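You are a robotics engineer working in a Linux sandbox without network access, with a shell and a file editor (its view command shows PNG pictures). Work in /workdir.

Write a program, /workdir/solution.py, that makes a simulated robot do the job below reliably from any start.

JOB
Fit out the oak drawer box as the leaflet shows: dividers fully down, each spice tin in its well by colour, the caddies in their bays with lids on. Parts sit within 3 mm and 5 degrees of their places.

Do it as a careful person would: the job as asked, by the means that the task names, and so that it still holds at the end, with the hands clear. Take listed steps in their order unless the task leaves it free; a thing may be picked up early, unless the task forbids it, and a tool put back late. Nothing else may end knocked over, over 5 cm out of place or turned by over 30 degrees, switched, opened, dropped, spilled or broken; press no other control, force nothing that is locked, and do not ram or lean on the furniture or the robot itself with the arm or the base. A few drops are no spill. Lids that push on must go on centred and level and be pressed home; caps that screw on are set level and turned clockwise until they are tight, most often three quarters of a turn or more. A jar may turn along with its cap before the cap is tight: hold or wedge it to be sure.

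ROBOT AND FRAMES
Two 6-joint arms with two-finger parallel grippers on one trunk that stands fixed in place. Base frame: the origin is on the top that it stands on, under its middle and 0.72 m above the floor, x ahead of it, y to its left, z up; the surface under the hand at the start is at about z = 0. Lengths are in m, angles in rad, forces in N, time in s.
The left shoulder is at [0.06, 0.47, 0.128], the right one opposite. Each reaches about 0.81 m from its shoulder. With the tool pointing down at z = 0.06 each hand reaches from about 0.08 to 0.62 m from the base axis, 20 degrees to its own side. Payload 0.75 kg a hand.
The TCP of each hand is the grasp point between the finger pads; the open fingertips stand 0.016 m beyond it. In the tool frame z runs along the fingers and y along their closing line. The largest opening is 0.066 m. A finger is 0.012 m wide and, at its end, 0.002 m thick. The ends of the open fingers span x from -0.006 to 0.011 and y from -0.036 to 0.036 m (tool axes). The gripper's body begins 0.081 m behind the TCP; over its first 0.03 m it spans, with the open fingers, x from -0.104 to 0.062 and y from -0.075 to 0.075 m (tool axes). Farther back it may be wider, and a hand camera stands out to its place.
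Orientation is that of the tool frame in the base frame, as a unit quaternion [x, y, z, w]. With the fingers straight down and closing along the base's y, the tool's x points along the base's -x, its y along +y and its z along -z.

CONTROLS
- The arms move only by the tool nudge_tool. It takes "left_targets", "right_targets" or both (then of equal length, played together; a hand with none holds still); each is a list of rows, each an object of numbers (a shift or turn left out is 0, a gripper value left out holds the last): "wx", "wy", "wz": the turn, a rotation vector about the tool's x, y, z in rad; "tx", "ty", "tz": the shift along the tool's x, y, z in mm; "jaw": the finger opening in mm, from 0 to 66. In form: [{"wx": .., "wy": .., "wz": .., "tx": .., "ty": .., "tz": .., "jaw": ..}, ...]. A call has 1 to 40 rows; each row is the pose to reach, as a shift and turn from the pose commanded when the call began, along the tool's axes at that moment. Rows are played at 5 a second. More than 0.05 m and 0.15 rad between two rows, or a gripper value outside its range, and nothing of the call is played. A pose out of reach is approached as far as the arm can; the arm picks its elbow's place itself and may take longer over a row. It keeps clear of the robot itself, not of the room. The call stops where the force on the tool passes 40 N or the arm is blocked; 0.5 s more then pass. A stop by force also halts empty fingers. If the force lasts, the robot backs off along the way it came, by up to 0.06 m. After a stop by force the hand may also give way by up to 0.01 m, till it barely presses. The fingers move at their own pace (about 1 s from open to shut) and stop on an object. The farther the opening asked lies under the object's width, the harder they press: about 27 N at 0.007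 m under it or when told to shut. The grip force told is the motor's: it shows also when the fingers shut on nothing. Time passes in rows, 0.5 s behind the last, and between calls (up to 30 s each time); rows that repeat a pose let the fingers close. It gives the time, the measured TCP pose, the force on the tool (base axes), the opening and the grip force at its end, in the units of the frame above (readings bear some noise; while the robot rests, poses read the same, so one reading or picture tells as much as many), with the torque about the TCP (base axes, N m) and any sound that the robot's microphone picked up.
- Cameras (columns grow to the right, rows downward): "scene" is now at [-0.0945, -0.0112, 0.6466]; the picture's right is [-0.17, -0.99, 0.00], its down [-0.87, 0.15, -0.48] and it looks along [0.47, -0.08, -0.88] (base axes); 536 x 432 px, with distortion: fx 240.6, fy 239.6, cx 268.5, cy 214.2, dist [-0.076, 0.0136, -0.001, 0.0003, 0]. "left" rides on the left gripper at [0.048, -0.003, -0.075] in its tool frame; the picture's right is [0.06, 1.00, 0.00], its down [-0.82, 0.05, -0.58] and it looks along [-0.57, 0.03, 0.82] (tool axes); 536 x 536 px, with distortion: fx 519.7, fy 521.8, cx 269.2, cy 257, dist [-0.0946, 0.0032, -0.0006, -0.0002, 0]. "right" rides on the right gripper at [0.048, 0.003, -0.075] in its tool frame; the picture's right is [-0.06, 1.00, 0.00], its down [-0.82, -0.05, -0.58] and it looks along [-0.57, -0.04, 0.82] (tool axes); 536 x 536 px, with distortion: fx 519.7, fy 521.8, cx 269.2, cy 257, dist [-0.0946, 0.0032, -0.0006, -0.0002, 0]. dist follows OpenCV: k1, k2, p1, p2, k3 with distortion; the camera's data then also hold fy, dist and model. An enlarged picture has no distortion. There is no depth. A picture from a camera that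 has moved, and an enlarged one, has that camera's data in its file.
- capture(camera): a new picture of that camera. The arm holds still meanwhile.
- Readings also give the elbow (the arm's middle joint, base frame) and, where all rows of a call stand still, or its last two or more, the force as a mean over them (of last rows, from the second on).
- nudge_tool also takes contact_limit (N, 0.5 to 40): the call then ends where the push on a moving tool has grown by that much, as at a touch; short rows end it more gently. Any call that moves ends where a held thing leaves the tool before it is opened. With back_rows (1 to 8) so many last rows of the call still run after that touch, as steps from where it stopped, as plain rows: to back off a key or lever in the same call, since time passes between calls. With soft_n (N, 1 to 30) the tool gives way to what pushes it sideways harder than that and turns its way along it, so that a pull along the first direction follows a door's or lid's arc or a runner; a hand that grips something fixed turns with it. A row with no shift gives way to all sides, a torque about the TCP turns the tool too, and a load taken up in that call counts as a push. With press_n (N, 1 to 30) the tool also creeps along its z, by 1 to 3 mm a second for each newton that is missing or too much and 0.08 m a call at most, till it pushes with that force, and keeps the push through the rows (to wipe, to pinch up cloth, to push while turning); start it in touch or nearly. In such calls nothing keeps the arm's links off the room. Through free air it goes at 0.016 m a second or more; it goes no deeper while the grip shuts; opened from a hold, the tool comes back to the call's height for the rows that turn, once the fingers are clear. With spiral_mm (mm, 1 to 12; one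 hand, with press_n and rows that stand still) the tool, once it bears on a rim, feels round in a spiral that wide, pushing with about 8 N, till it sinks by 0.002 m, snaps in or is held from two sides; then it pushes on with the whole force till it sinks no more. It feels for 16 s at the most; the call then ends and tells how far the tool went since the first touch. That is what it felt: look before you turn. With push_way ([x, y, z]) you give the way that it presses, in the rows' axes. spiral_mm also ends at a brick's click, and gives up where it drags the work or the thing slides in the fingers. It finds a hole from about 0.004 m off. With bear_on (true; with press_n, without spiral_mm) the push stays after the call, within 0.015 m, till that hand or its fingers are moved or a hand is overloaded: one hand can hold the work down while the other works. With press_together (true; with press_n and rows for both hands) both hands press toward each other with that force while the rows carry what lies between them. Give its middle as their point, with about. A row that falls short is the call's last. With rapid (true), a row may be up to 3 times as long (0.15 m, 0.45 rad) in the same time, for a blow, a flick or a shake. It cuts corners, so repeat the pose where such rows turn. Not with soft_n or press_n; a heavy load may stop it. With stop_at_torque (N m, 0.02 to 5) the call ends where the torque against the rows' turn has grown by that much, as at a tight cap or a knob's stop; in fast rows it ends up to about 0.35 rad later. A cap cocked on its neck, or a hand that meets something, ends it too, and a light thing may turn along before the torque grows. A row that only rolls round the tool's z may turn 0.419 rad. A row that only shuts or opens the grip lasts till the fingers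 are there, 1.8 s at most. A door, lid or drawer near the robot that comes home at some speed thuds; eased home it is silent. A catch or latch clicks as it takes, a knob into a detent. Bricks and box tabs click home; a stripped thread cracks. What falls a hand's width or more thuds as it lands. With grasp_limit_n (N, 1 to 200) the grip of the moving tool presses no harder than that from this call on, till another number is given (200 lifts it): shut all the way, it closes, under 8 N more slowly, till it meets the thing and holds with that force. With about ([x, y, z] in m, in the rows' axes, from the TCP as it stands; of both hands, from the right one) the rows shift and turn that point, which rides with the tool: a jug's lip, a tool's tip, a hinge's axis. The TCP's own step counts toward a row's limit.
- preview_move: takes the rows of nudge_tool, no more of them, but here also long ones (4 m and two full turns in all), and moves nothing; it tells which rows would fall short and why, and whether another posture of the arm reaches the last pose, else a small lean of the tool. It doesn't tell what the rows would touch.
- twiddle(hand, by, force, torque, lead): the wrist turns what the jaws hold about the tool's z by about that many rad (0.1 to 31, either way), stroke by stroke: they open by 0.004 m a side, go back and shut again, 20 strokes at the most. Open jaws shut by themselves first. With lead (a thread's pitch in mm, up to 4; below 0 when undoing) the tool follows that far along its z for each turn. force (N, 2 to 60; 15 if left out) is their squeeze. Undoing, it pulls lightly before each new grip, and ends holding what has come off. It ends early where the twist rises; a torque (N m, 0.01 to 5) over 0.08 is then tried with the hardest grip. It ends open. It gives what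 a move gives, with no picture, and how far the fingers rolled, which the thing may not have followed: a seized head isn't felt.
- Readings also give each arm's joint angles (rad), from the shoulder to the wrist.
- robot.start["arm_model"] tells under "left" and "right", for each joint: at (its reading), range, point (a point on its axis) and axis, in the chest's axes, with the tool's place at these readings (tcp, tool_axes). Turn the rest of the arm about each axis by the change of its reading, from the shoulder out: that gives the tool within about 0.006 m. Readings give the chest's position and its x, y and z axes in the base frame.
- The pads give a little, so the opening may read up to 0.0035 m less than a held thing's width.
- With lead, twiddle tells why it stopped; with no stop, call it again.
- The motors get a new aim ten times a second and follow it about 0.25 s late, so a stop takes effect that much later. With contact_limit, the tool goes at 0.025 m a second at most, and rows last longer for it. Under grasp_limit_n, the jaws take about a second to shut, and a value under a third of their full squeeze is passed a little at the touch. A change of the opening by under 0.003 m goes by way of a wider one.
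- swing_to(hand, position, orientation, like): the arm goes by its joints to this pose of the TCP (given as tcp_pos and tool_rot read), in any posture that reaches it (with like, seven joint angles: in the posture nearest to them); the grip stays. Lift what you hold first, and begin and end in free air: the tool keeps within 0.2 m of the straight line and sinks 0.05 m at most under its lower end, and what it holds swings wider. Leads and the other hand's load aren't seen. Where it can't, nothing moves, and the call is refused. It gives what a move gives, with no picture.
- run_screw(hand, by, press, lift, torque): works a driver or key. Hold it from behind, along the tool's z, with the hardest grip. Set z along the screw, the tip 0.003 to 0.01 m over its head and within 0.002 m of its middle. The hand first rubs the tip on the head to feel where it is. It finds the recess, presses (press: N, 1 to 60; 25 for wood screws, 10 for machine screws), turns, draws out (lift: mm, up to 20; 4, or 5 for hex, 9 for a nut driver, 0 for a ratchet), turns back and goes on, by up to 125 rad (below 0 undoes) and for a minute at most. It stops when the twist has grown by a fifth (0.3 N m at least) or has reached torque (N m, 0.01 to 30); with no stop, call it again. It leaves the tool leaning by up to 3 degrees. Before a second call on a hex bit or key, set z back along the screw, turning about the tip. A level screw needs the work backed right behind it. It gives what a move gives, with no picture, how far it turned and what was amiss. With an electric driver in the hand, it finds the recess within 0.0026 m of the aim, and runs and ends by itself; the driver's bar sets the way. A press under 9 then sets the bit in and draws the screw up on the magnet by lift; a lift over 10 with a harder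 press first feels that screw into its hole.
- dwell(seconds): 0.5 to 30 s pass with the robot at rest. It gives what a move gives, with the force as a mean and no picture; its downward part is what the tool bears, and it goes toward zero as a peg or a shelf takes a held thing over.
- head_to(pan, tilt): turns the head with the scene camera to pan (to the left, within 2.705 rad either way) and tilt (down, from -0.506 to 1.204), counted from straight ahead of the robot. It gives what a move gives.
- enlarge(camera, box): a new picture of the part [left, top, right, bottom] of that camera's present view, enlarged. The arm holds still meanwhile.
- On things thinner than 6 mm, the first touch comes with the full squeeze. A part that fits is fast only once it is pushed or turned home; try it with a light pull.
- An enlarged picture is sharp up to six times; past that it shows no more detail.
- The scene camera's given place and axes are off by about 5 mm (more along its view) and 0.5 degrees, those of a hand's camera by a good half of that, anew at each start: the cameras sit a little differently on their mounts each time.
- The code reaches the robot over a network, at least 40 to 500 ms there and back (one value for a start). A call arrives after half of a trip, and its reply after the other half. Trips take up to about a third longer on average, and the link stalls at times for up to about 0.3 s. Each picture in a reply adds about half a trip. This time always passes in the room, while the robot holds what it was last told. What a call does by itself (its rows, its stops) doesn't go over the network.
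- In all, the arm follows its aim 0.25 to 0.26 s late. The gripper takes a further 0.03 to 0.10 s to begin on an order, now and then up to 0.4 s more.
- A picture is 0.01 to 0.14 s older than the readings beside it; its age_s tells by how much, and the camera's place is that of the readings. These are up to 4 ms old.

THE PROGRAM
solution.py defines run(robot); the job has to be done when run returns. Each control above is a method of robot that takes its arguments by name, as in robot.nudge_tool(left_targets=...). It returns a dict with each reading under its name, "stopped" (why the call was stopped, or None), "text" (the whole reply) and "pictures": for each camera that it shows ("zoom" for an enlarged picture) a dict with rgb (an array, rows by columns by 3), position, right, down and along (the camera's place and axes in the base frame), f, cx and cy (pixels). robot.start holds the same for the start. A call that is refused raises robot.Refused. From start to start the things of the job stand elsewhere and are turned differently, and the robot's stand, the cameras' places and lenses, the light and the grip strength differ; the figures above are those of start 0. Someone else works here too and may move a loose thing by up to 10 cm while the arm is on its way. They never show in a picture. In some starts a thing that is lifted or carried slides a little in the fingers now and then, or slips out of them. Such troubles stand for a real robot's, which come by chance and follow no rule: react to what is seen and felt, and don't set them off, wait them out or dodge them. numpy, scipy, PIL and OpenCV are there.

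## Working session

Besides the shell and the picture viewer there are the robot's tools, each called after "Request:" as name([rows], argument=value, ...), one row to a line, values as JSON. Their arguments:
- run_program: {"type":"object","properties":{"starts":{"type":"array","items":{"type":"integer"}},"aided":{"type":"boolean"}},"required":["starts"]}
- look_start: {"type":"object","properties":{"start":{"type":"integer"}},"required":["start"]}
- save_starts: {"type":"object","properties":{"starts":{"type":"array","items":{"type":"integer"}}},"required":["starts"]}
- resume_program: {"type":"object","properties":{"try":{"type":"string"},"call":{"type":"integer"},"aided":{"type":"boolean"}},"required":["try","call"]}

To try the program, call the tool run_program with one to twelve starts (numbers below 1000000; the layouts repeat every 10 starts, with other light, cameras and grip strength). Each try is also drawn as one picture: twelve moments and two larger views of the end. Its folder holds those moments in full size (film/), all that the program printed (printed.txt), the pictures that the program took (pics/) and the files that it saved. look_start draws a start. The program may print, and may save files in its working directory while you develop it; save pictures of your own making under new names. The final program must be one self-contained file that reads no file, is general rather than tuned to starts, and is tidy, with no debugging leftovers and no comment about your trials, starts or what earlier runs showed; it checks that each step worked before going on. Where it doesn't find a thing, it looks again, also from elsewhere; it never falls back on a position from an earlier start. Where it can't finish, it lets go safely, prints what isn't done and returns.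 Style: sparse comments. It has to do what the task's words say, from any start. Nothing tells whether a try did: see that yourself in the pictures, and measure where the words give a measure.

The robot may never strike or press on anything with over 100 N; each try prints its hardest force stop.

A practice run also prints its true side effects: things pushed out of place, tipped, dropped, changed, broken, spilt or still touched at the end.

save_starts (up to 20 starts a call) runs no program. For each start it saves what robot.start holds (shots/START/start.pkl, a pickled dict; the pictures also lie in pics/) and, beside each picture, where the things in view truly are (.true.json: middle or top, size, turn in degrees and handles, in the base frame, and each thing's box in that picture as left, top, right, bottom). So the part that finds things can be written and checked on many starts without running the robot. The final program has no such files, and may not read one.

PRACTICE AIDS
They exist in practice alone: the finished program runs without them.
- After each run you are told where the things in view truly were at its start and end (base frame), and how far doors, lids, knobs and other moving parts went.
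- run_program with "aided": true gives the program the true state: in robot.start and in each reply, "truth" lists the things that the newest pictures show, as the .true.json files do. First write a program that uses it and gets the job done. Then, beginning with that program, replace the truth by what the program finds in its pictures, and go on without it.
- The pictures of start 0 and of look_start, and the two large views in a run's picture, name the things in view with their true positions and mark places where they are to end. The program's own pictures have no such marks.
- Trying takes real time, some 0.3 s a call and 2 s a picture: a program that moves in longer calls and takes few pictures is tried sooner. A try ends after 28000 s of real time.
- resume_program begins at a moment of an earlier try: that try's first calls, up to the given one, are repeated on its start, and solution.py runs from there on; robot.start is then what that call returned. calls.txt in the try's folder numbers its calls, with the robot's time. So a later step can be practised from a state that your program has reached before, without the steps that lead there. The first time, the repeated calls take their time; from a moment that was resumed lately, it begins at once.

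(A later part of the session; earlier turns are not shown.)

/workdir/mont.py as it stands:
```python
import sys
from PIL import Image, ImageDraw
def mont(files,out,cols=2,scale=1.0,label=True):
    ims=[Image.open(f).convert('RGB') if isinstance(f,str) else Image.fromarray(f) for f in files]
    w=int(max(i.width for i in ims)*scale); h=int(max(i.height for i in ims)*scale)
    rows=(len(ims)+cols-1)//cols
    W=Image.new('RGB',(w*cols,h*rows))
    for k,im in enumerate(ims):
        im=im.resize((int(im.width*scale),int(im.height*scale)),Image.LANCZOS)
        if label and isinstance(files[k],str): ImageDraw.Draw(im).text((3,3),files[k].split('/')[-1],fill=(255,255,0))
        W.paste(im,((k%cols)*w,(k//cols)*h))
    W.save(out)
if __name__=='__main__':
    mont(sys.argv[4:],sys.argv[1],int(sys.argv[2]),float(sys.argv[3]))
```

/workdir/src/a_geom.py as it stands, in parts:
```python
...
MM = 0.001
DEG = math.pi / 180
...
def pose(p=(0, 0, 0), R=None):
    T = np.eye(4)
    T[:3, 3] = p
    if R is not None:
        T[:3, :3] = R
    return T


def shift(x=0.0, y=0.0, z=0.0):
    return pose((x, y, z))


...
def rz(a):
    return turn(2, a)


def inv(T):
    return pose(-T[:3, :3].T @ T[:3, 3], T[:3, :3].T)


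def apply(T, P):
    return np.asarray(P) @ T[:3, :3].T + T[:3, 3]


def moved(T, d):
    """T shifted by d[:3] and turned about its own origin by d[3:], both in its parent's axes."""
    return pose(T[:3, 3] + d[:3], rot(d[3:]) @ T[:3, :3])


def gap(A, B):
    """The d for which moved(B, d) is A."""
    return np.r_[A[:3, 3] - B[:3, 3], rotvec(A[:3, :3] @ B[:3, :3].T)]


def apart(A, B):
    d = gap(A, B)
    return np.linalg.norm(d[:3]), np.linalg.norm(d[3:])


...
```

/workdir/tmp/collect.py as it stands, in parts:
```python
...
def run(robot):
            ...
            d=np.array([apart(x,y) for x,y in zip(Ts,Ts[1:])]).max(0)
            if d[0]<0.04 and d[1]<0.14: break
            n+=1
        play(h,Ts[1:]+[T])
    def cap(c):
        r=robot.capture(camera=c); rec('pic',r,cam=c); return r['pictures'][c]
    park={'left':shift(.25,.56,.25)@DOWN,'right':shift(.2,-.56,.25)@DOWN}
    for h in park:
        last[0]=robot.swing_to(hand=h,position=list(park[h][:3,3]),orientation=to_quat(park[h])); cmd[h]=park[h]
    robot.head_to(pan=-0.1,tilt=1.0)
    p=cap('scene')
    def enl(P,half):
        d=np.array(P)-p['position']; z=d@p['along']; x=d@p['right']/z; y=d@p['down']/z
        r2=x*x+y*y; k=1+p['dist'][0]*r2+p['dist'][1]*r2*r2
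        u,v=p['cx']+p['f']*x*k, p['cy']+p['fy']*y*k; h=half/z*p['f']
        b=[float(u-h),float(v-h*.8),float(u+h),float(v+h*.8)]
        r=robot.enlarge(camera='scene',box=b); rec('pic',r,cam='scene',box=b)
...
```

Request:
run_program(starts=[2,5,16], aided=true)

```text
start 2: the program crashed; ended at 93 s after 72 calls; force stops 0; side effects: none; picture: runs/005_start2/film.png
truly, at the start (base frame, m): oak drawer box middle [0.306, -0.014, 0.039], turned -87.0 degrees; dark grooved divider middle [0.355, 0.195, 0.026], turned -90.0 degrees; twin slot divider middle [0.355, 0.235, 0.026], turned 0.0 degrees; cross divider middle [0.355, 0.315, 0.026], turned -90.0 degrees; cross divider middle [0.355, 0.275, 0.026], turned -90.0 degrees; dark spice rack middle [0.323, -0.23, 0.011], turned -86.0 degrees; red paprika tin middle [0.457, -0.334, 0.03], turned -89.0 degrees; yellow turmeric tin middle [0.201, -0.401, 0.03], turned -61.0 degrees; green oregano tin middle [0.323, -0.321, 0.03], turned 0.0 degrees; white salt tin middle [0.313, -0.425, 0.03], turned -40.0 degrees; black pepper tin middle [0.141, -0.246, 0.03], turned 84.0 degrees; oak caddy middle [0.361, 0.409, 0.027], turned -59.0 degrees; caddy lid middle [0.424, -0.44, 0.013], turned -94.0 degrees; oak caddy middle [0.573, 0.256, 0.027], turned 166.0 degrees; caddy lid middle [0.35, -0.563, 0.013], turned -54.0 degrees; oak caddy middle [0.468, 0.433, 0.027], turned -167.0 degrees
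truly, at the end (base frame, m): oak drawer box middle [0.306, -0.014, 0.039], turned -87.0 degrees; dark grooved divider middle [0.355, 0.195, 0.026], turned -90.0 degrees; twin slot divider middle [0.355, 0.235, 0.026], turned 0.0 degrees; cross divider middle [0.355, 0.315, 0.026], turned -90.0 degrees; cross divider middle [0.355, 0.275, 0.026], turned -90.0 degrees; dark spice rack middle [0.323, -0.23, 0.011], turned -86.0 degrees; red paprika tin middle [0.457, -0.334, 0.03], turned -89.0 degrees; yellow turmeric tin middle [0.201, -0.401, 0.03], turned -61.0 degrees; green oregano tin middle [0.323, -0.321, 0.03], turned 0.0 degrees; white salt tin middle [0.313, -0.425, 0.03], turned -40.0 degrees; black pepper tin middle [0.141, -0.246, 0.03], turned 84.0 degrees; oak caddy middle [0.361, 0.409, 0.027], turned -59.0 degrees; caddy lid middle [0.424, -0.44, 0.013], turned -94.0 degrees; oak caddy middle [0.573, 0.256, 0.027], turned 166.0 degrees; caddy lid middle [0.35, -0.563, 0.013], turned -54.0 degrees; oak caddy middle [0.468, 0.433, 0.027], turned -167.0 degrees
Traceback (most recent call last):
  File "solution.py", line 206, in run
    if n%4==0: enl(apply(T,[0,0,-.05]),.13)
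               ~~~^^^^^^^^^^^^^^^^^^^^^^^^^
  File "solution.py", line 179, in enl
    r=robot.enlarge(camera='scene',box=b); rec('pic',r,cam='scene',box=b)
Refused: -37.900862869134166 is not a number from 0 to 536

start 5: the program ran to its end; ended at 196 s after 128 calls; force stops 0; side effects: none; picture: runs/005_start5/film.png
truly, at the start (base frame, m): oak drawer box middle [0.302, -0.105, 0.039], turned -170.0 degrees; dark grooved divider middle [0.355, 0.095, 0.026], turned -90.0 degrees; twin slot divider middle [0.355, 0.135, 0.026], turned 0.0 degrees; cross divider middle [0.355, 0.215, 0.026], turned -90.0 degrees; cross divider middle [0.355, 0.175, 0.026], turned -90.0 degrees; dark spice rack middle [0.35, -0.344, 0.011], turned -93.0 degrees; red paprika tin middle [0.468, -0.417, 0.03], turned -93.0 degrees; yellow turmeric tin middle [0.266, -0.548, 0.03], turned 158.0 degrees; green oregano tin middle [0.374, -0.424, 0.03], turned -86.0 degrees; white salt tin middle [0.301, -0.459, 0.03], turned 88.0 degrees; black pepper tin middle [0.102, -0.349, 0.03], turned 144.0 degrees; oak caddy middle [0.53, 0.43, 0.027], turned 40.0 degrees; caddy lid middle [0.424, -0.513, 0.013], turned -82.0 degrees; oak caddy middle [0.491, 0.308, 0.027], turned -68.0 degrees; caddy lid middle [0.458, -0.629, 0.013], turned 165.0 degrees; oak caddy middle [0.219, 0.342, 0.027], turned 70.0 degrees
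truly, at the end (base frame, m): oak drawer box middle [0.302, -0.105, 0.039], turned -170.0 degrees; dark grooved divider middle [0.355, 0.095, 0.026], turned -90.0 degrees; twin slot divider middle [0.355, 0.135, 0.026], turned 0.0 degrees; cross divider middle [0.355, 0.215, 0.026], turned -90.0 degrees; cross divider middle [0.355, 0.175, 0.026], turned -90.0 degrees; dark spice rack middle [0.35, -0.344, 0.011], turned -93.0 degrees; red paprika tin middle [0.468, -0.417, 0.03], turned -93.0 degrees; yellow turmeric tin middle [0.266, -0.548, 0.03], turned 158.0 degrees; green oregano tin middle [0.374, -0.424, 0.03], turned -86.0 degrees; white salt tin middle [0.301, -0.459, 0.03], turned 88.0 degrees; black pepper tin middle [0.102, -0.349, 0.03], turned 144.0 degrees; oak caddy middle [0.53, 0.43, 0.027], turned 40.0 degrees; caddy lid middle [0.424, -0.513, 0.013], turned -82.0 degrees; oak caddy middle [0.491, 0.308, 0.027], turned -68.0 degrees; caddy lid middle [0.458, -0.629, 0.013], turned 165.0 degrees; oak caddy middle [0.219, 0.342, 0.027], turned 70.0 degrees

start 16: the program ran to its end; ended at 149 s after 128 calls; force stops 0; side effects: none; picture: runs/005_start16/film.png
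truly, at the start (base frame, m): oak drawer box middle [0.265, -0.12, 0.039], turned -90.0 degrees; dark grooved divider middle [0.255, 0.095, 0.026], turned -90.0 degrees; twin slot divider middle [0.255, 0.135, 0.026], turned 0.0 degrees; cross divider middle [0.255, 0.215, 0.026], turned -90.0 degrees; cross divider middle [0.255, 0.175, 0.026], turned -90.0 degrees; dark spice rack middle [0.18, -0.324, 0.011], turned -94.0 degrees; red paprika tin middle [0.368, -0.344, 0.03], turned -88.0 degrees; yellow turmeric tin middle [0.191, -0.516, 0.03], turned 123.0 degrees; green oregano tin middle [0.21, -0.42, 0.03], turned 9.0 degrees; white salt tin middle [0.273, -0.557, 0.03], turned 149.0 degrees; black pepper tin middle [0.018, -0.315, 0.03], turned 109.0 degrees; oak caddy middle [0.059, 0.246, 0.027], turned -118.0 degrees; caddy lid middle [0.305, -0.436, 0.013], turned -59.0 degrees; oak caddy middle [0.44, 0.315, 0.027], turned -66.0 degrees; caddy lid middle [0.37, -0.608, 0.013], turned -158.0 degrees; oak caddy middle [0.27, 0.29, 0.027], turned 119.0 degrees
truly, at the end (base frame, m): oak drawer box middle [0.265, -0.12, 0.039], turned -90.0 degrees; dark grooved divider middle [0.255, 0.095, 0.026], turned -90.0 degrees; twin slot divider middle [0.255, 0.135, 0.026], turned 0.0 degrees; cross divider middle [0.255, 0.215, 0.026], turned -90.0 degrees; cross divider middle [0.255, 0.175, 0.026], turned -90.0 degrees; dark spice rack middle [0.18, -0.324, 0.011], turned -94.0 degrees; red paprika tin middle [0.368, -0.344, 0.03], turned -88.0 degrees; yellow turmeric tin middle [0.191, -0.516, 0.03], turned 123.0 degrees; green oregano tin middle [0.21, -0.42, 0.03], turned 9.0 degrees; white salt tin middle [0.273, -0.557, 0.03], turned 149.0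 degrees; black pepper tin middle [0.018, -0.315, 0.03], turned 109.0 degrees; oak caddy middle [0.059, 0.246, 0.027], turned -118.0 degrees; caddy lid middle [0.305, -0.436, 0.013], turned -59.0 degrees; oak caddy middle [0.44, 0.315, 0.027], turned -66.0 degrees; caddy lid middle [0.37, -0.608, 0.013], turned -158.0 degrees; oak caddy middle [0.27, 0.29, 0.027], turned 119.0 degrees
```

```bash
cd /workdir; ls -la runs runs/005*; df -h . | tail -1
```

```text
runs:
total 32
drwxr-xr-x 8 agent agent 4096 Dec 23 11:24 .
drwxr-xr-x 8 agent agent 4096 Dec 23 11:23 ..
drwxr-xr-x 3 agent agent 4096 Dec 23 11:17 002_start1
drwxr-xr-x 4 agent agent 4096 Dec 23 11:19 003_start4
drwxr-xr-x 4 agent agent 4096 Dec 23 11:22 004_start0
drwxr-xr-x 4 agent agent 4096 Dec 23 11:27 005_start16
drwxr-xr-x 4 agent agent 4096 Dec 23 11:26 005_start2
drwxr-xr-x 4 agent agent 4096 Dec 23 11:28 005_start5

runs/005_start16:
total 58468
drwxr-xr-x 4 agent agent     4096 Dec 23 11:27 .
drwxr-xr-x 8 agent agent     4096 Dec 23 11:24 ..
-rw-r--r-- 1 agent agent     2505 Jan  1  1970 calls.txt
drwxr-xr-x 2 agent agent     4096 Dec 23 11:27 film
-rw-r--r-- 1 agent agent  1404016 Jan  1  1970 film.png
-rw-r--r-- 1 agent agent 58434564 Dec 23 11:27 log.pkl
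drwxr-xr-x 2 agent agent     4096 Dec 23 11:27 pics
-rw-r--r-- 1 agent agent        0 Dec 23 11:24 printed.txt
-rw-r--r-- 1 agent agent     7371 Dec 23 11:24 solution.py

runs/005_start2:
total 1296
drwxr-xr-x 4 agent agent    4096 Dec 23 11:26 .
drwxr-xr-x 8 agent agent    4096 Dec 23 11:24 ..
-rw-r--r-- 1 agent agent    1337 Jan  1  1970 calls.txt
drwxr-xr-x 2 agent agent    4096 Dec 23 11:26 film
-rw-r--r-- 1 agent agent 1292659 Jan  1  1970 film.png
drwxr-xr-x 2 agent agent    4096 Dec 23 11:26 pics
-rw-r--r-- 1 agent agent     744 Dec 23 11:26 printed.txt
-rw-r--r-- 1 agent agent    7371 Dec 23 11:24 solution.py

runs/005_start5:
total 58424
drwxr-xr-x 4 agent agent     4096 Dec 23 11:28 .
drwxr-xr-x 8 agent agent     4096 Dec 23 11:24 ..
-rw-r--r-- 1 agent agent     2532 Jan  1  1970 calls.txt
drwxr-xr-x 2 agent agent     4096 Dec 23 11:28 film
-rw-r--r-- 1 agent agent  1357709 Jan  1  1970 film.png
-rw-r--r-- 1 agent agent 58434564 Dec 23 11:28 log.pkl
drwxr-xr-x 2 agent agent     4096 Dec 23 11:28 pics
-rw-r--r-- 1 agent agent        0 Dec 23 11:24 printed.txt
-rw-r--r-- 1 agent agent     7371 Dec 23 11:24 solution.py
/dev/vda        252G  1.6G   80G   2% /
```

```bash
cd /workdir && cat > src/b_vision.py <<'EOF'


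# ---------------------------------------------------------------- pictures and shapes

class Picture:
    def __init__(self, data):
        self.rgb = np.ascontiguousarray(data["rgb"], np.uint8)
        self.height, self.width = self.rgb.shape[:2]
        u, _, v = np.linalg.svd(np.c_[data["right"], data["down"], data["along"]])
        self.cam = pose(data["position"], u @ v)
        self.focal = np.array([data["f"], data.get("fy", data["f"])], float)
        self.centre = np.array([data["cx"], data["cy"]], float) - PIXEL_ORIGIN
        self.dist = np.asarray(data.get("dist", np.zeros(5)), float)
        self.log = np.log(cv2.GaussianBlur(self.rgb.astype(np.float32), (0, 0), 0.7) + 14)

    def project(self, P):
        """Pixels of points in the camera's frame; points it cannot see land far outside."""
        z = np.maximum(P[..., 2], 1e-3)
        x, y = P[..., 0] / z, P[..., 1] / z
        if self.dist.any():
            k1, k2, p1, p2, _ = self.dist
            x, y = np.clip(x, -9, 9), np.clip(y, -9, 9)
            r = np.minimum(x * x + y * y, 3.0)
            k = 1 + r * (k1 + k2 * r)
            x, y = x * k + 2 * p1 * x * y + p2 * (r + 2 * x * x), y * k + p1 * (r + 2 * y * y) + 2 * p2 * x * y
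        return np.stack([x, y], -1) * self.focal + self.centre

    def rays(self, uv):
        K = np.array([[self.focal[0], 0, self.centre[0]], [0, self.focal[1], self.centre[1]], [0, 0, 1]])
        xy = cv2.undistortPoints(np.asarray(uv, float).reshape(-1, 1, 2), K, self.dist)[:, 0]
        return np.c_[xy, np.ones(len(xy))]

    def inside(self, uv, margin=4):
        return ((uv[..., 0] > margin) & (uv[..., 0] < self.width - 1 - margin)
                & (uv[..., 1] > margin) & (uv[..., 1] < self.height - 1 - margin))


PIXEL_ORIGIN = 0.5


def sample(image, uv):
    uv = np.asarray(uv, np.float32)
    flat = uv.reshape(-1, 2)
    grid = np.zeros((-(-len(flat) // 1000) * 1000 or 1000, 2), np.float32)
    grid[:len(flat)] = np.clip(flat, -1e4, 1e4)
    out = cv2.remap(image, grid.reshape(-1, 1000, 2), None, cv2.INTER_LINEAR, borderMode=cv2.BORDER_REPLICATE)
    return out.reshape((-1,) + image.shape[2:])[:len(flat)].reshape(uv.shape[:-1] + image.shape[2:])


class Shape:
    """Solid blocks and upright rods, and the edges that a camera sees on them. Built in mm."""

    def __init__(self):
        self.blocks, self.rods, self.holes, self.lines, self.rings = [], [], [], [], []
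        self._dense = None

    def block(self, x, y, z, edges=False):
        self.blocks.append(np.array([sorted(x), sorted(y), sorted(z)], float).T * MM)
        if edges:
            self.frame(x, y, z[0]).frame(x, y, z[1]).posts(x, y, z)
        return self

    def rod(self, r, z):
        self.rods.append(np.array([r, z[0], z[1]]) * MM)
        return self

    def hole(self, y, r):
        self.holes.append(np.array([y, r]) * MM)
        return self

    def path(self, *points):
        P = np.array(points, float) * MM
        self.lines += list(zip(P, P[1:]))
        return self

    def frame(self, x, y, z):
        return self.path(*[(x[i], y[j], z) for i, j in ((0, 0), (1, 0), (1, 1), (0, 1), (0, 0))])

    def posts(self, xs, ys, z):
        for x in xs:
            for y in ys:
                self.path((x, y, z[0]), (x, y, z[1]))
        return self

    def ring(self, r, z, y=0.0):
        self.rings.append(np.array([r, y, z]) * MM)
        return self

    def edges(self, eye):
        """Points about 1 mm apart on all edges, their directions, and their edge number plus fraction."""
        if self._dense is None:
            parts = [self._line(a, b) for a, b in self.lines]
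            for r, y, z in self.rings:
                t = np.arange(0.5, round(2 * math.pi * r / MM)) / round(2 * math.pi * r / MM)
                c, s = np.cos(2 * math.pi * t), np.sin(2 * math.pi * t)
                parts.append(np.c_[r * c, y + r * s, z + 0 * t, -s, c, 0 * t, t])
            self._dense = parts
        parts = list(self._dense)
        for r, z0, z1 in self.rods:
            spread = math.acos(min(1.0, r / max(math.hypot(eye[0], eye[1]), 1e-9)))
            for a in math.atan2(eye[1], eye[0]) + np.array([-spread, spread]):
                x, y = r * math.cos(a), r * math.sin(a)
                parts.append(self._line(np.array([x, y, z0]), np.array([x, y, z1])))
        E = np.concatenate(parts)
        return E[:, :3], E[:, 3:6], E[:, 6] + np.repeat(np.arange(len(parts)), [len(p) for p in parts])

    @staticmethod
    def _line(a, b):
        length = np.linalg.norm(b - a)
        n = max(1, round(length / MM))
        t = np.arange(0.5, n) / n
        return np.c_[a + t[:, None] * (b - a), np.tile((b - a) / length, (n, 1)), t]

    def hides(self, eye, P, grow=-0.15 * MM):
        """Which of the sight lines from eye to the points pass through the solid."""
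        d = P - eye
        d = np.where(np.abs(d) < 1e-9, 1e-9, d)
        hidden = np.zeros(len(P), bool)
        for lo, hi in self.blocks:
            a, b = (lo - grow - eye) / d, (hi + grow - eye) / d
            t0, t1 = np.maximum(np.minimum(a, b).max(1), 0), np.minimum(np.maximum(a, b).min(1), 1)
            hit = t0 < t1
            for y, r in self.holes:
                ends = [np.hypot(eye[0] + t * d[:, 0], eye[1] + t * d[:, 1] - y) for t in (t0, t1)]
                hit &= np.maximum(*ends) > r - grow
            hidden |= hit
        for r, z0, z1 in self.rods:
            a, b = (z0 - grow - eye[2]) / d[:, 2], (z1 + grow - eye[2]) / d[:, 2]
            t0, t1 = np.maximum(np.minimum(a, b), 0), np.minimum(np.maximum(a, b), 1)
            t = np.clip(-(d[:, :2] @ eye[:2]) / (d[:, :2] ** 2).sum(1), t0, t1)
            hidden |= (t0 < t1) & (np.hypot(eye[0] + t * d[:, 0], eye[1] + t * d[:, 1]) < r + grow)
        return hidden

    def distance(self, P):
        """Distance of points from the solid, below zero inside it."""
        out = np.full(len(P), 9.0)
        for lo, hi in self.blocks:
            e = np.maximum(lo - P, P - hi)
            d = np.linalg.norm(np.maximum(e, 0), axis=1) + np.minimum(e.max(1), 0)
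            for y, r in self.holes:
                d = np.maximum(d, r - np.hypot(P[:, 0], P[:, 1] - y))
            out = np.minimum(out, d)
        for r, z0, z1 in self.rods:
            e = np.c_[np.hypot(P[:, 0], P[:, 1]) - r, np.maximum(z0 - P[:, 2], P[:, 2] - z1)]
            out = np.minimum(out, np.linalg.norm(np.maximum(e, 0), axis=1) + np.minimum(e.max(1), 0))
        return out


def unhidden(P, solids):
    """Which points of the camera's frame lie behind none of the (shape, pose, growth) solids."""
    free = np.ones(len(P), bool)
    for shape, T, grow in solids:
        back = inv(T)
        free[free] = ~shape.hides(back[:3, 3], apply(back, P[free]), grow)
    return free


def visible_edges(picture, shape, T, solids, spacing):
    """Edge points of a shape at pose T in the camera's frame, about `spacing` pixels apart."""
    P, along, tag = shape.edges(inv(T)[:3, 3])
    C = apply(T, P)
    uv = picture.project(C)
    keep = np.flatnonzero(picture.inside(uv) & (C[:, 2] > 0.02))
    step = picture.project(apply(T, P[keep] + along[keep] * MM)) - uv[keep]
    length = np.maximum(np.linalg.norm(step, axis=1), 1e-9)
    pick = np.flatnonzero(np.diff(np.floor(np.cumsum(length) / spacing + 0.5), prepend=0) > 0)
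    pick = pick[unhidden(C[keep[pick]], solids)]
    return P[keep[pick]], uv[keep[pick]], step[pick] / length[pick, None], tag[keep[pick]]


def edge_table(picture, uv, tangent, reach):
    """For each point and each pixel across its edge: where the nearest picture edge is, and how plain."""
    normal = np.c_[-tangent[:, 1], tangent[:, 0]]
    s = np.arange(-reach - 3, reach + 4)
    line = uv[:, None] + normal[:, None] * s[None, :, None]
    strips = [sample(picture.log, line + tangent[:, None] * k) for k in (-4.5, -2.7, -0.9, 0.9, 2.7, 4.5)]
    a, b = [(p[:, 2:] - p[:, :-2]) / 3 for p in (sum(strips[:3]), sum(strips[3:]))]
    a, b = [g + 1.5 * (g - g.mean(-1, keepdims=True)) for g in (a, b)]
    g = np.sqrt(np.maximum((a * b).mean(-1), 0)) * picture.inside(line[:, 1:-1], 2)
    left, mid, right = g[:, :-2], g[:, 1:-1], g[:, 2:]
    floor = max(0.012, 2.0 * float(np.median(np.sqrt(((a - b) ** 2).mean(-1)))) / 2)
    nearby = cv2.dilate(mid, np.ones((1, 7), np.uint8))
    peak = (mid > left) & (mid >= right) & (mid > floor) & (mid > 0.35 * nearby)
    at = s[2:-2] + 0.5 * (left - right) / np.minimum(left - 2 * mid + right, -1e-9)
    plain = np.where(peak, (mid - floor) / (mid - floor + 0.05), 0)
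    n = peak.shape[1]
    index = np.arange(n)
    before = np.maximum.accumulate(np.where(peak, index, -9 * n), 1)
    after = np.minimum.accumulate(np.where(peak, index, 9 * n)[:, ::-1], 1)[:, ::-1]
    rows = np.arange(len(uv))[:, None]
    pull = [plain[rows, np.clip(k, 0, n - 1)] * (np.abs(k) < n) / (1.0 + (index - k) ** 2) for k in (before, after)]
    near = np.clip(np.where(pull[0] >= pull[1], before, after), 0, n - 1)
    return normal, np.where(peak, at, 0)[rows, near], plain[rows, near]


class Unknown:
    """A pose with a Gaussian prior on the d of moved(): six deviations or a covariance."""

    def __init__(self, T, spread):
        self.T = T
        spread = np.asarray(spread, float)
        w, V = np.linalg.eigh(spread if spread.ndim == 2 else np.diag(spread ** 2))
        self.root = V[:, w > 1e-13] * np.sqrt(w[w > 1e-13])


class Fit:
    """Finds the unknown poses that lay the shapes' edges on the pictures' edges.

    views holds (picture, layout); layout(poses) gives for every solid in the picture
    (name, shape, pose in the camera's frame, growth). Solids without a name only hide others.
    """

    POINT_WEIGHT = 0.5

    def __init__(self, unknowns, views):
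        self.unknowns, self.views = unknowns, views
        ends = np.cumsum([0] + [x.root.shape[1] for x in unknowns.values()])
        self.span = {k: slice(a, b) for k, a, b in zip(unknowns, ends, ends[1:])}
        self.size = ends[-1]
        self.rng = np.random.default_rng(0)

    def at(self, u):
        return {k: moved(x.T, x.root @ u[self.span[k]]) for k, x in self.unknowns.items()}

    def linearise(self, u, spacing, reach=None):
        """Edge points at u, how they move across their edges with u, and the picture edges near them."""
        step = 1e-3
        states = [self.at(u)] + [self.at(u + step * e) for e in np.eye(self.size)]
        groups = []
        for number, (picture, layout) in enumerate(self.views):
            layouts = [layout(s) for s in states]
            solids = [item[1:] for item in layouts[0]]
            found = []
            for i, (name, shape, T, _) in enumerate(layouts[0]):
                if name is None or all(np.array_equal(other[i][2], T) for other in layouts[1:]):
                    continue
                P, uv, tangent, tag = visible_edges(picture, shape, T, solids, spacing)
                if len(P):
                    flow = np.stack([picture.project(apply(other[i][2], P)) - uv for other in layouts[1:]], 1)
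                    J = (flow[..., 1] * tangent[:, :1] - flow[..., 0] * tangent[:, 1:]) / step
                    found.append((uv, tangent, J, np.full(len(P), name, object), tag, np.full(len(P), number)))
            if found:
                groups.append((picture, [np.concatenate(x) for x in zip(*found)]))
        if not groups:
            return False
        self.uv, _, self.J, self.names, self.tags, self.view = [
            np.concatenate(x) for x in zip(*[g[1] for g in groups])]
        self.reach = reach or int(np.clip(3 * np.percentile(np.linalg.norm(self.J, axis=1), 90), 8, 110))
        self.normal, self.edge_at, self.plain = [
            np.concatenate(x) for x in zip(*[edge_table(p, g[0], g[1], self.reach) for p, g in groups])]
        self.origin = u
        return True

    def match(self, U, width):
        d = (U - self.origin) @ self.J.T
        k = np.clip(np.rint(d).astype(int) + self.reach + 1, 0, self.edge_at.shape[1] - 1)
        k += np.arange(len(self.J)) * self.edge_at.shape[1]
        miss = self.edge_at.ravel()[k] - d
        return miss, self.plain.ravel()[k], 1 / (1 + (miss / width) ** 2)

    def descend(self, U, widths):
        pairs = (self.J[:, :, None] * self.J[:, None, :]).reshape(len(self.J), -1)
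        for width in widths:
            miss, plain, close = self.match(U, width)
            w = 2 * self.POINT_WEIGHT * plain * close ** 2 / width ** 2
            self.curvature = (w @ pairs).reshape(-1, self.size, self.size) + np.eye(self.size)
            U = U + np.linalg.solve(self.curvature, ((w * miss) @ self.J - U)[..., None])[..., 0]
        _, plain, close = self.match(U, widths[-1])
        return U, self.POINT_WEIGHT * (plain * close).sum(1) - 0.5 * (U ** 2).sum(1)

    def search(self, around, scatter, count, keep):
        """The best distinct minima that are found from many random beginnings."""
        if not self.linearise(around, 12):
            return []
        U = around + self.rng.normal(size=(count * 8, self.size)) * scatter * self.rng.uniform(0.3, 1.3, (count * 8, 1))
        wide = max(2.5, self.reach / 12)
        _, plain, close = self.match(U, wide)
        U = np.r_[around[None], U[np.argsort(-(plain * close).sum(1))[:count]]]
        U, score = self.descend(U, np.geomspace(1.5 * wide, 1.5, 8))
        best = []
        for u in U[np.argsort(-score)]:
            if all(np.percentile(np.abs(self.J @ (u - b)), 95) > 3 for b in best):
                best.append(u)
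                if len(best) == keep:
                    break
        return best

    def polish(self, u, widths):
        if not self.linearise(u, 8, 8):
            return u, -np.inf
        U, score = self.descend(u[None], widths)
        return U[0], score[0]

    def solve(self, effort=1):
        """Sets poses, covariance and per-point agreement; False if nothing is in view."""
        seeds = [np.zeros(self.size)]
        if effort:
            seeds = self.search(seeds[0], 1.0, 60 * effort, 3)
        if effort > 1:
            seeds = [v for u in seeds for v in self.search(u, 0.5, 60, 2)]
        if not seeds:
            return False
        u = max((self.polish(u, (3, 2, 1.5, 1.2)) for u in seeds), key=lambda x: x[1])[0]
        self.u, self.score = self.polish(u, (1.5, 1.2, 1.0, 1.0))
        if not np.isfinite(self.score):
            return False
        self.poses = self.at(self.u)
        cov = np.linalg.inv(self.curvature[0])
        self.cov = {k: x.root @ cov[self.span[k], self.span[k]] @ x.root.T for k, x in self.unknowns.items()}
        miss, plain, _ = self.match(self.u[None], 1.0)
        self.miss, self.agrees = miss[0], (np.abs(miss[0]) < 1.6) & (plain[0] > 0.1)
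        return True

    def support(self, name=None, view=None):
        """How many edge points should show, and the share of them that do."""
        pick = np.ones(len(self.J), bool)
        if name is not None:
            pick &= self.names == name
        if view is not None:
            pick &= self.view == view
        return int(pick.sum()), float(self.agrees[pick].mean()) if pick.any() else 0.0
EOF
cat > dev.py <<'EOF'
import pickle, json, time, sys, glob
import numpy as np, cv2
from mont import mont
np.set_printoptions(precision=2,suppress=True,linewidth=200)
def draw(pic,items,scale=1,spacing=3):
    im=cv2.resize(pic.rgb,None,fx=scale,fy=scale,interpolation=cv2.INTER_CUBIC)
    solids=[i[1:] for i in items]
    for name,shape,T,g in items:
        if name is None: continue
        P,uv,t,tag=visible_edges(pic,shape,T,solids,spacing)
        for p in np.rint((uv+.5)*scale-.5).astype(int): im[p[1],p[0]]=(0,255,255)
    return im
def drawfit(f,view,scale=1):
    pic=f.views[view][0]
    im=cv2.resize(pic.rgb,None,fx=scale,fy=scale,interpolation=cv2.INTER_CUBIC)
    uv=f.uv+f.normal*(f.J@(f.u-f.origin))[:,None]
    for p,ok in zip(uv[f.view==view],f.agrees[f.view==view]):
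        cv2.circle(im,tuple(np.rint((p+.5)*scale-.5).astype(int).tolist()),1,(0,255,0) if ok else (255,0,255),-1)
    return im
def text(im,s,y=14):
    cv2.putText(im,s,(3,y),0,.5,(0,0,0),3); cv2.putText(im,s,(3,y),0,.5,(255,255,0),1); return im
EOF
cat > tmp/models0.py <<'EOF'
D=dict(xl=-128,xr=128,xlo=-142,xro=138,yb=118,ybo=-132,yfo=132,top=60,floor=8,gx0=-150,gx1=146,gy=148,gtop=74,g1=-66,g2=0,g3=66,gw=4.6,gm=6,gd=4,gside=24,gch=4)
def box_shape(D):
    d=type('d',(),D); s=Shape()
    z=(0,d.top)
    s.block((d.xlo,d.xro),(d.ybo,d.yfo),(0,d.floor))
    s.block((d.xlo,d.xl-d.gd),(d.ybo,d.yfo),z).block((d.xr,d.xro),(d.ybo,d.yfo),z)
    s.block((d.xlo,d.xro),(d.ybo,-d.yb-d.gd),z).block((d.xlo,d.xro),(d.yb+d.gd,d.yfo),z)
    s.block((d.gx0,d.gx1),(d.yfo,d.gy),(0,d.gtop),True)
    s.path((d.xlo,d.yfo,0),(d.xlo,d.ybo,0),(d.xro,d.ybo,0),(d.xro,d.yfo,0))
    s.frame((d.xlo,d.xro),(d.ybo,d.yfo),d.top).posts((d.xlo,d.xro),(d.ybo,d.yfo),z)
    s.posts((d.xl,d.xr),(-d.yb,d.yb),(d.floor,d.top))
    for h in (d.floor,d.top): s.path((d.xr,-d.yb,h),(d.xr,d.yb,h))
    def liner(at,a,b,gs):
        cuts=[a]+gs+[b]
        for i,(p,q) in enumerate(zip(cuts,cuts[1:])):
            f,l=i>0,i<len(gs)
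            A,B=at(p+f*d.gw,0,0),at(q-l*d.gw,d.gd+1,d.top)
            s.block(*zip(A,B))
            s.path(at(p+f*d.gm,0,d.top),at(q-l*d.gm,0,d.top)).path(at(p+f*d.gw,0,d.floor),at(q-l*d.gw,0,d.floor))
        for g in gs:
            for k in(-1,1):
                for dep in (0,d.gd): s.path(at(g+k*d.gw,dep,d.floor),at(g+k*d.gw,dep,d.top-d.gch))
            s.path(at(g-d.gm,0,d.top),at(g-d.gm,d.gd,d.top),at(g+d.gm,d.gd,d.top),at(g+d.gm,0,d.top))
    for k in(-1,1): liner(lambda a,dep,h:(a,k*(d.yb+dep),h),d.xl,d.xr,[d.g1,d.g2,d.g3])
    liner(lambda a,dep,h:(d.xl-dep,a,h),-d.yb,d.yb,[d.gside])
    return s
EOF
cat > tmp/t2.py <<'EOF'
for f in ('src/a_geom.py','src/b_vision.py','dev.py','tmp/models0.py'): exec(open('/workdir/'+f).read())
LOG,truth=pickle.load(open('runs/005_start5/log.pkl','rb'))
pics=[l for l in LOG if l['kind']=='pic']
b=truth['oak drawer box'][0]; B=shift(*b['centre'][:2],.002)@rz(b['yaw']*DEG)@shift(.002,-.023)
S=box_shape(D)
P=[Picture(l['pics']['zoom']) for l in pics[2:6]]
t=time.time()
f=Fit({'B':Unknown(B,[.006]*3+[.01]*3)},[(p,lambda s,p=p:[('box',S,inv(p.cam)@s['B'],-.15e-3)]) for p in P]); f.solve(2)
print(time.time()-t,f.support(),gap(f.poses['B'],B)*1000)
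mont([draw(p,l(f.poses),1.5) for p,l in f.views],'tmp/a.png',2)
EOF
PYTHONPATH=. python3 tmp/t2.py
```

```text
Traceback (most recent call last):
  File "/workdir/tmp/t2.py", line 1, in <module>
    for f in ('src/a_geom.py','src/b_vision.py','dev.py','tmp/models0.py'): exec(open('/workdir/'+f).read())
                                                                            ~~~~^^^^^^^^^^^^^^^^^^^^^^^^^^^^
  File "<string>", line 3, in <module>
ModuleNotFoundError: No module named 'cv2'
```

View /workdir/tmp/a.png

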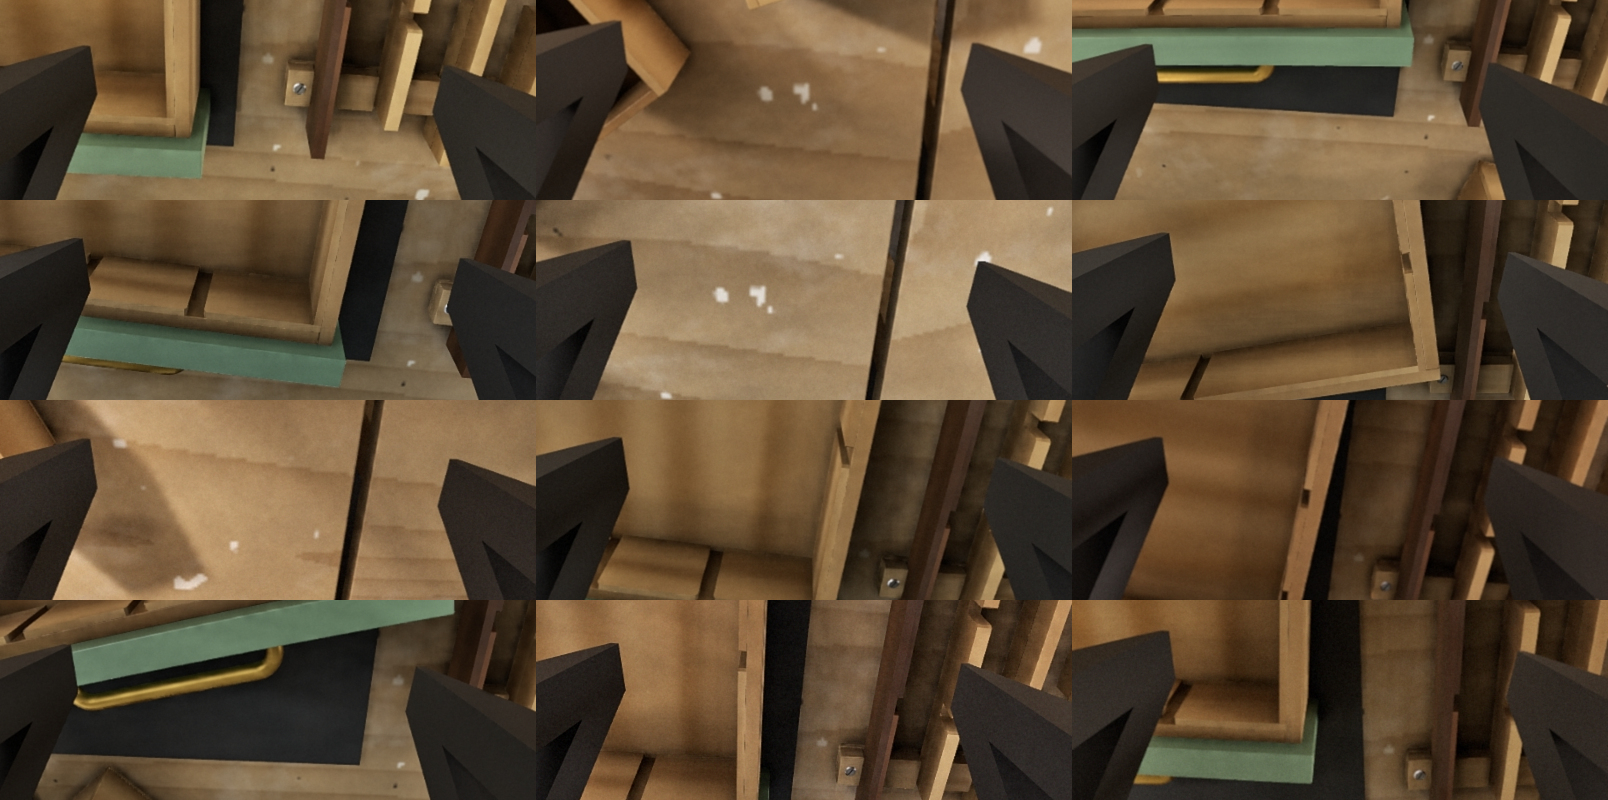

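```bash
cd /workdir && sed -i 's/^from mont import mont/sys.path.insert(0,"\/workdir"); from mont import mont/' dev.py && python3 tmp/t2.py
```

```text
0.316025972366333 (1472, 0.6385869565217391) [  7.11   0.23  -6.34 -17.71  -0.04  -1.07]
```

View /workdir/tmp/a.png

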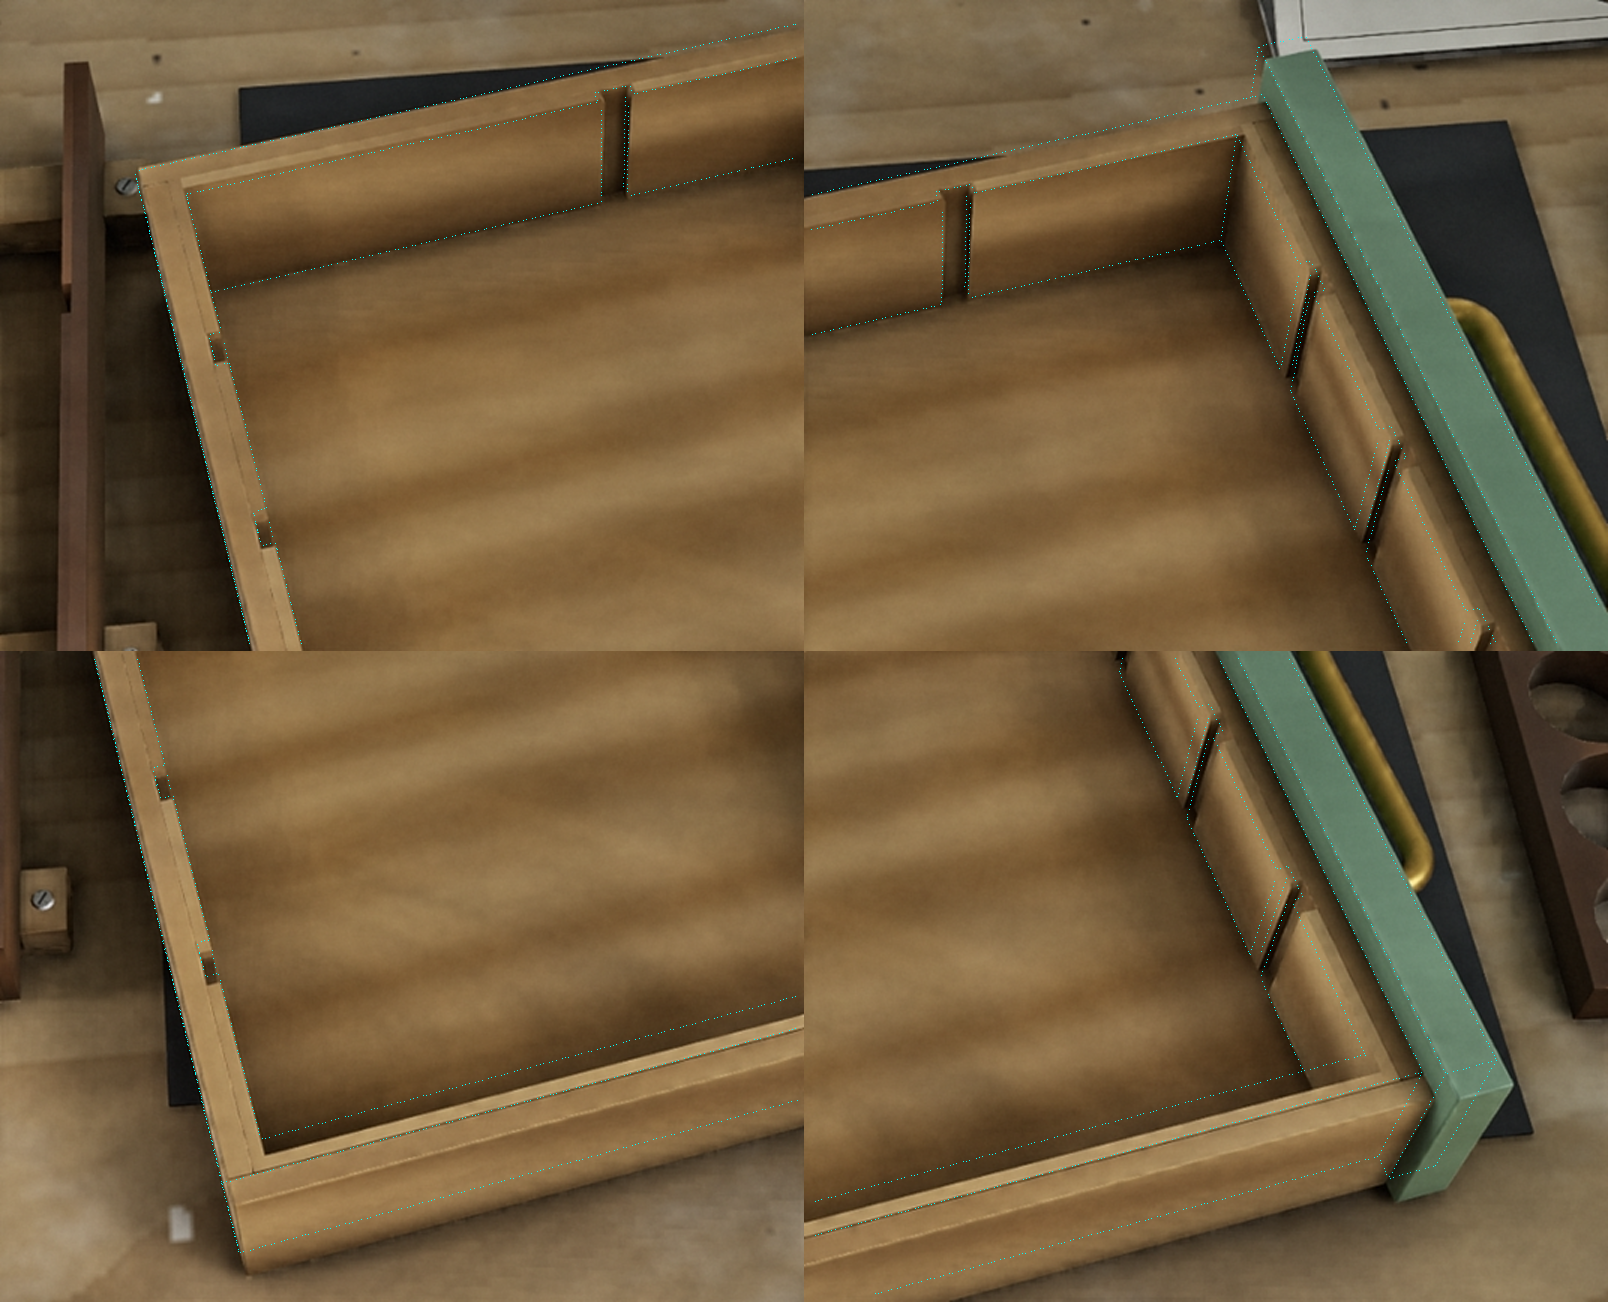

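```bash
cd /workdir && cat > tmp/t3.py <<'EOF'
for f in ('src/a_geom.py','src/b_vision.py','dev.py','tmp/models0.py'): exec(open('/workdir/'+f).read())
LOG,truth=pickle.load(open('runs/005_start16/log.pkl','rb'))
pics=[l for l in LOG if l['kind']=='pic']
L=[l for l in pics if l['cam']=='left'][:4]
print([l['read']['left_grip_width'] for l in L],[l['read']['left_grip_force'] for l in L])
Z=[l for l in pics[12:] if l['cam']=='scene']
g=lambda a:(255*(a/255.)**.55).astype(np.uint8)
mont([g(l['pics']['left']['rgb']) for l in L[:3]]+[g(l['pics']['zoom']['rgb']) for l in Z[1:12:2]],'tmp/a.png',3)
EOF
python3 tmp/t3.py
```

```text
[0.066, 0.04, 0.014, 0.0] [0.0, 0.1, 0.0, 26.0]
```

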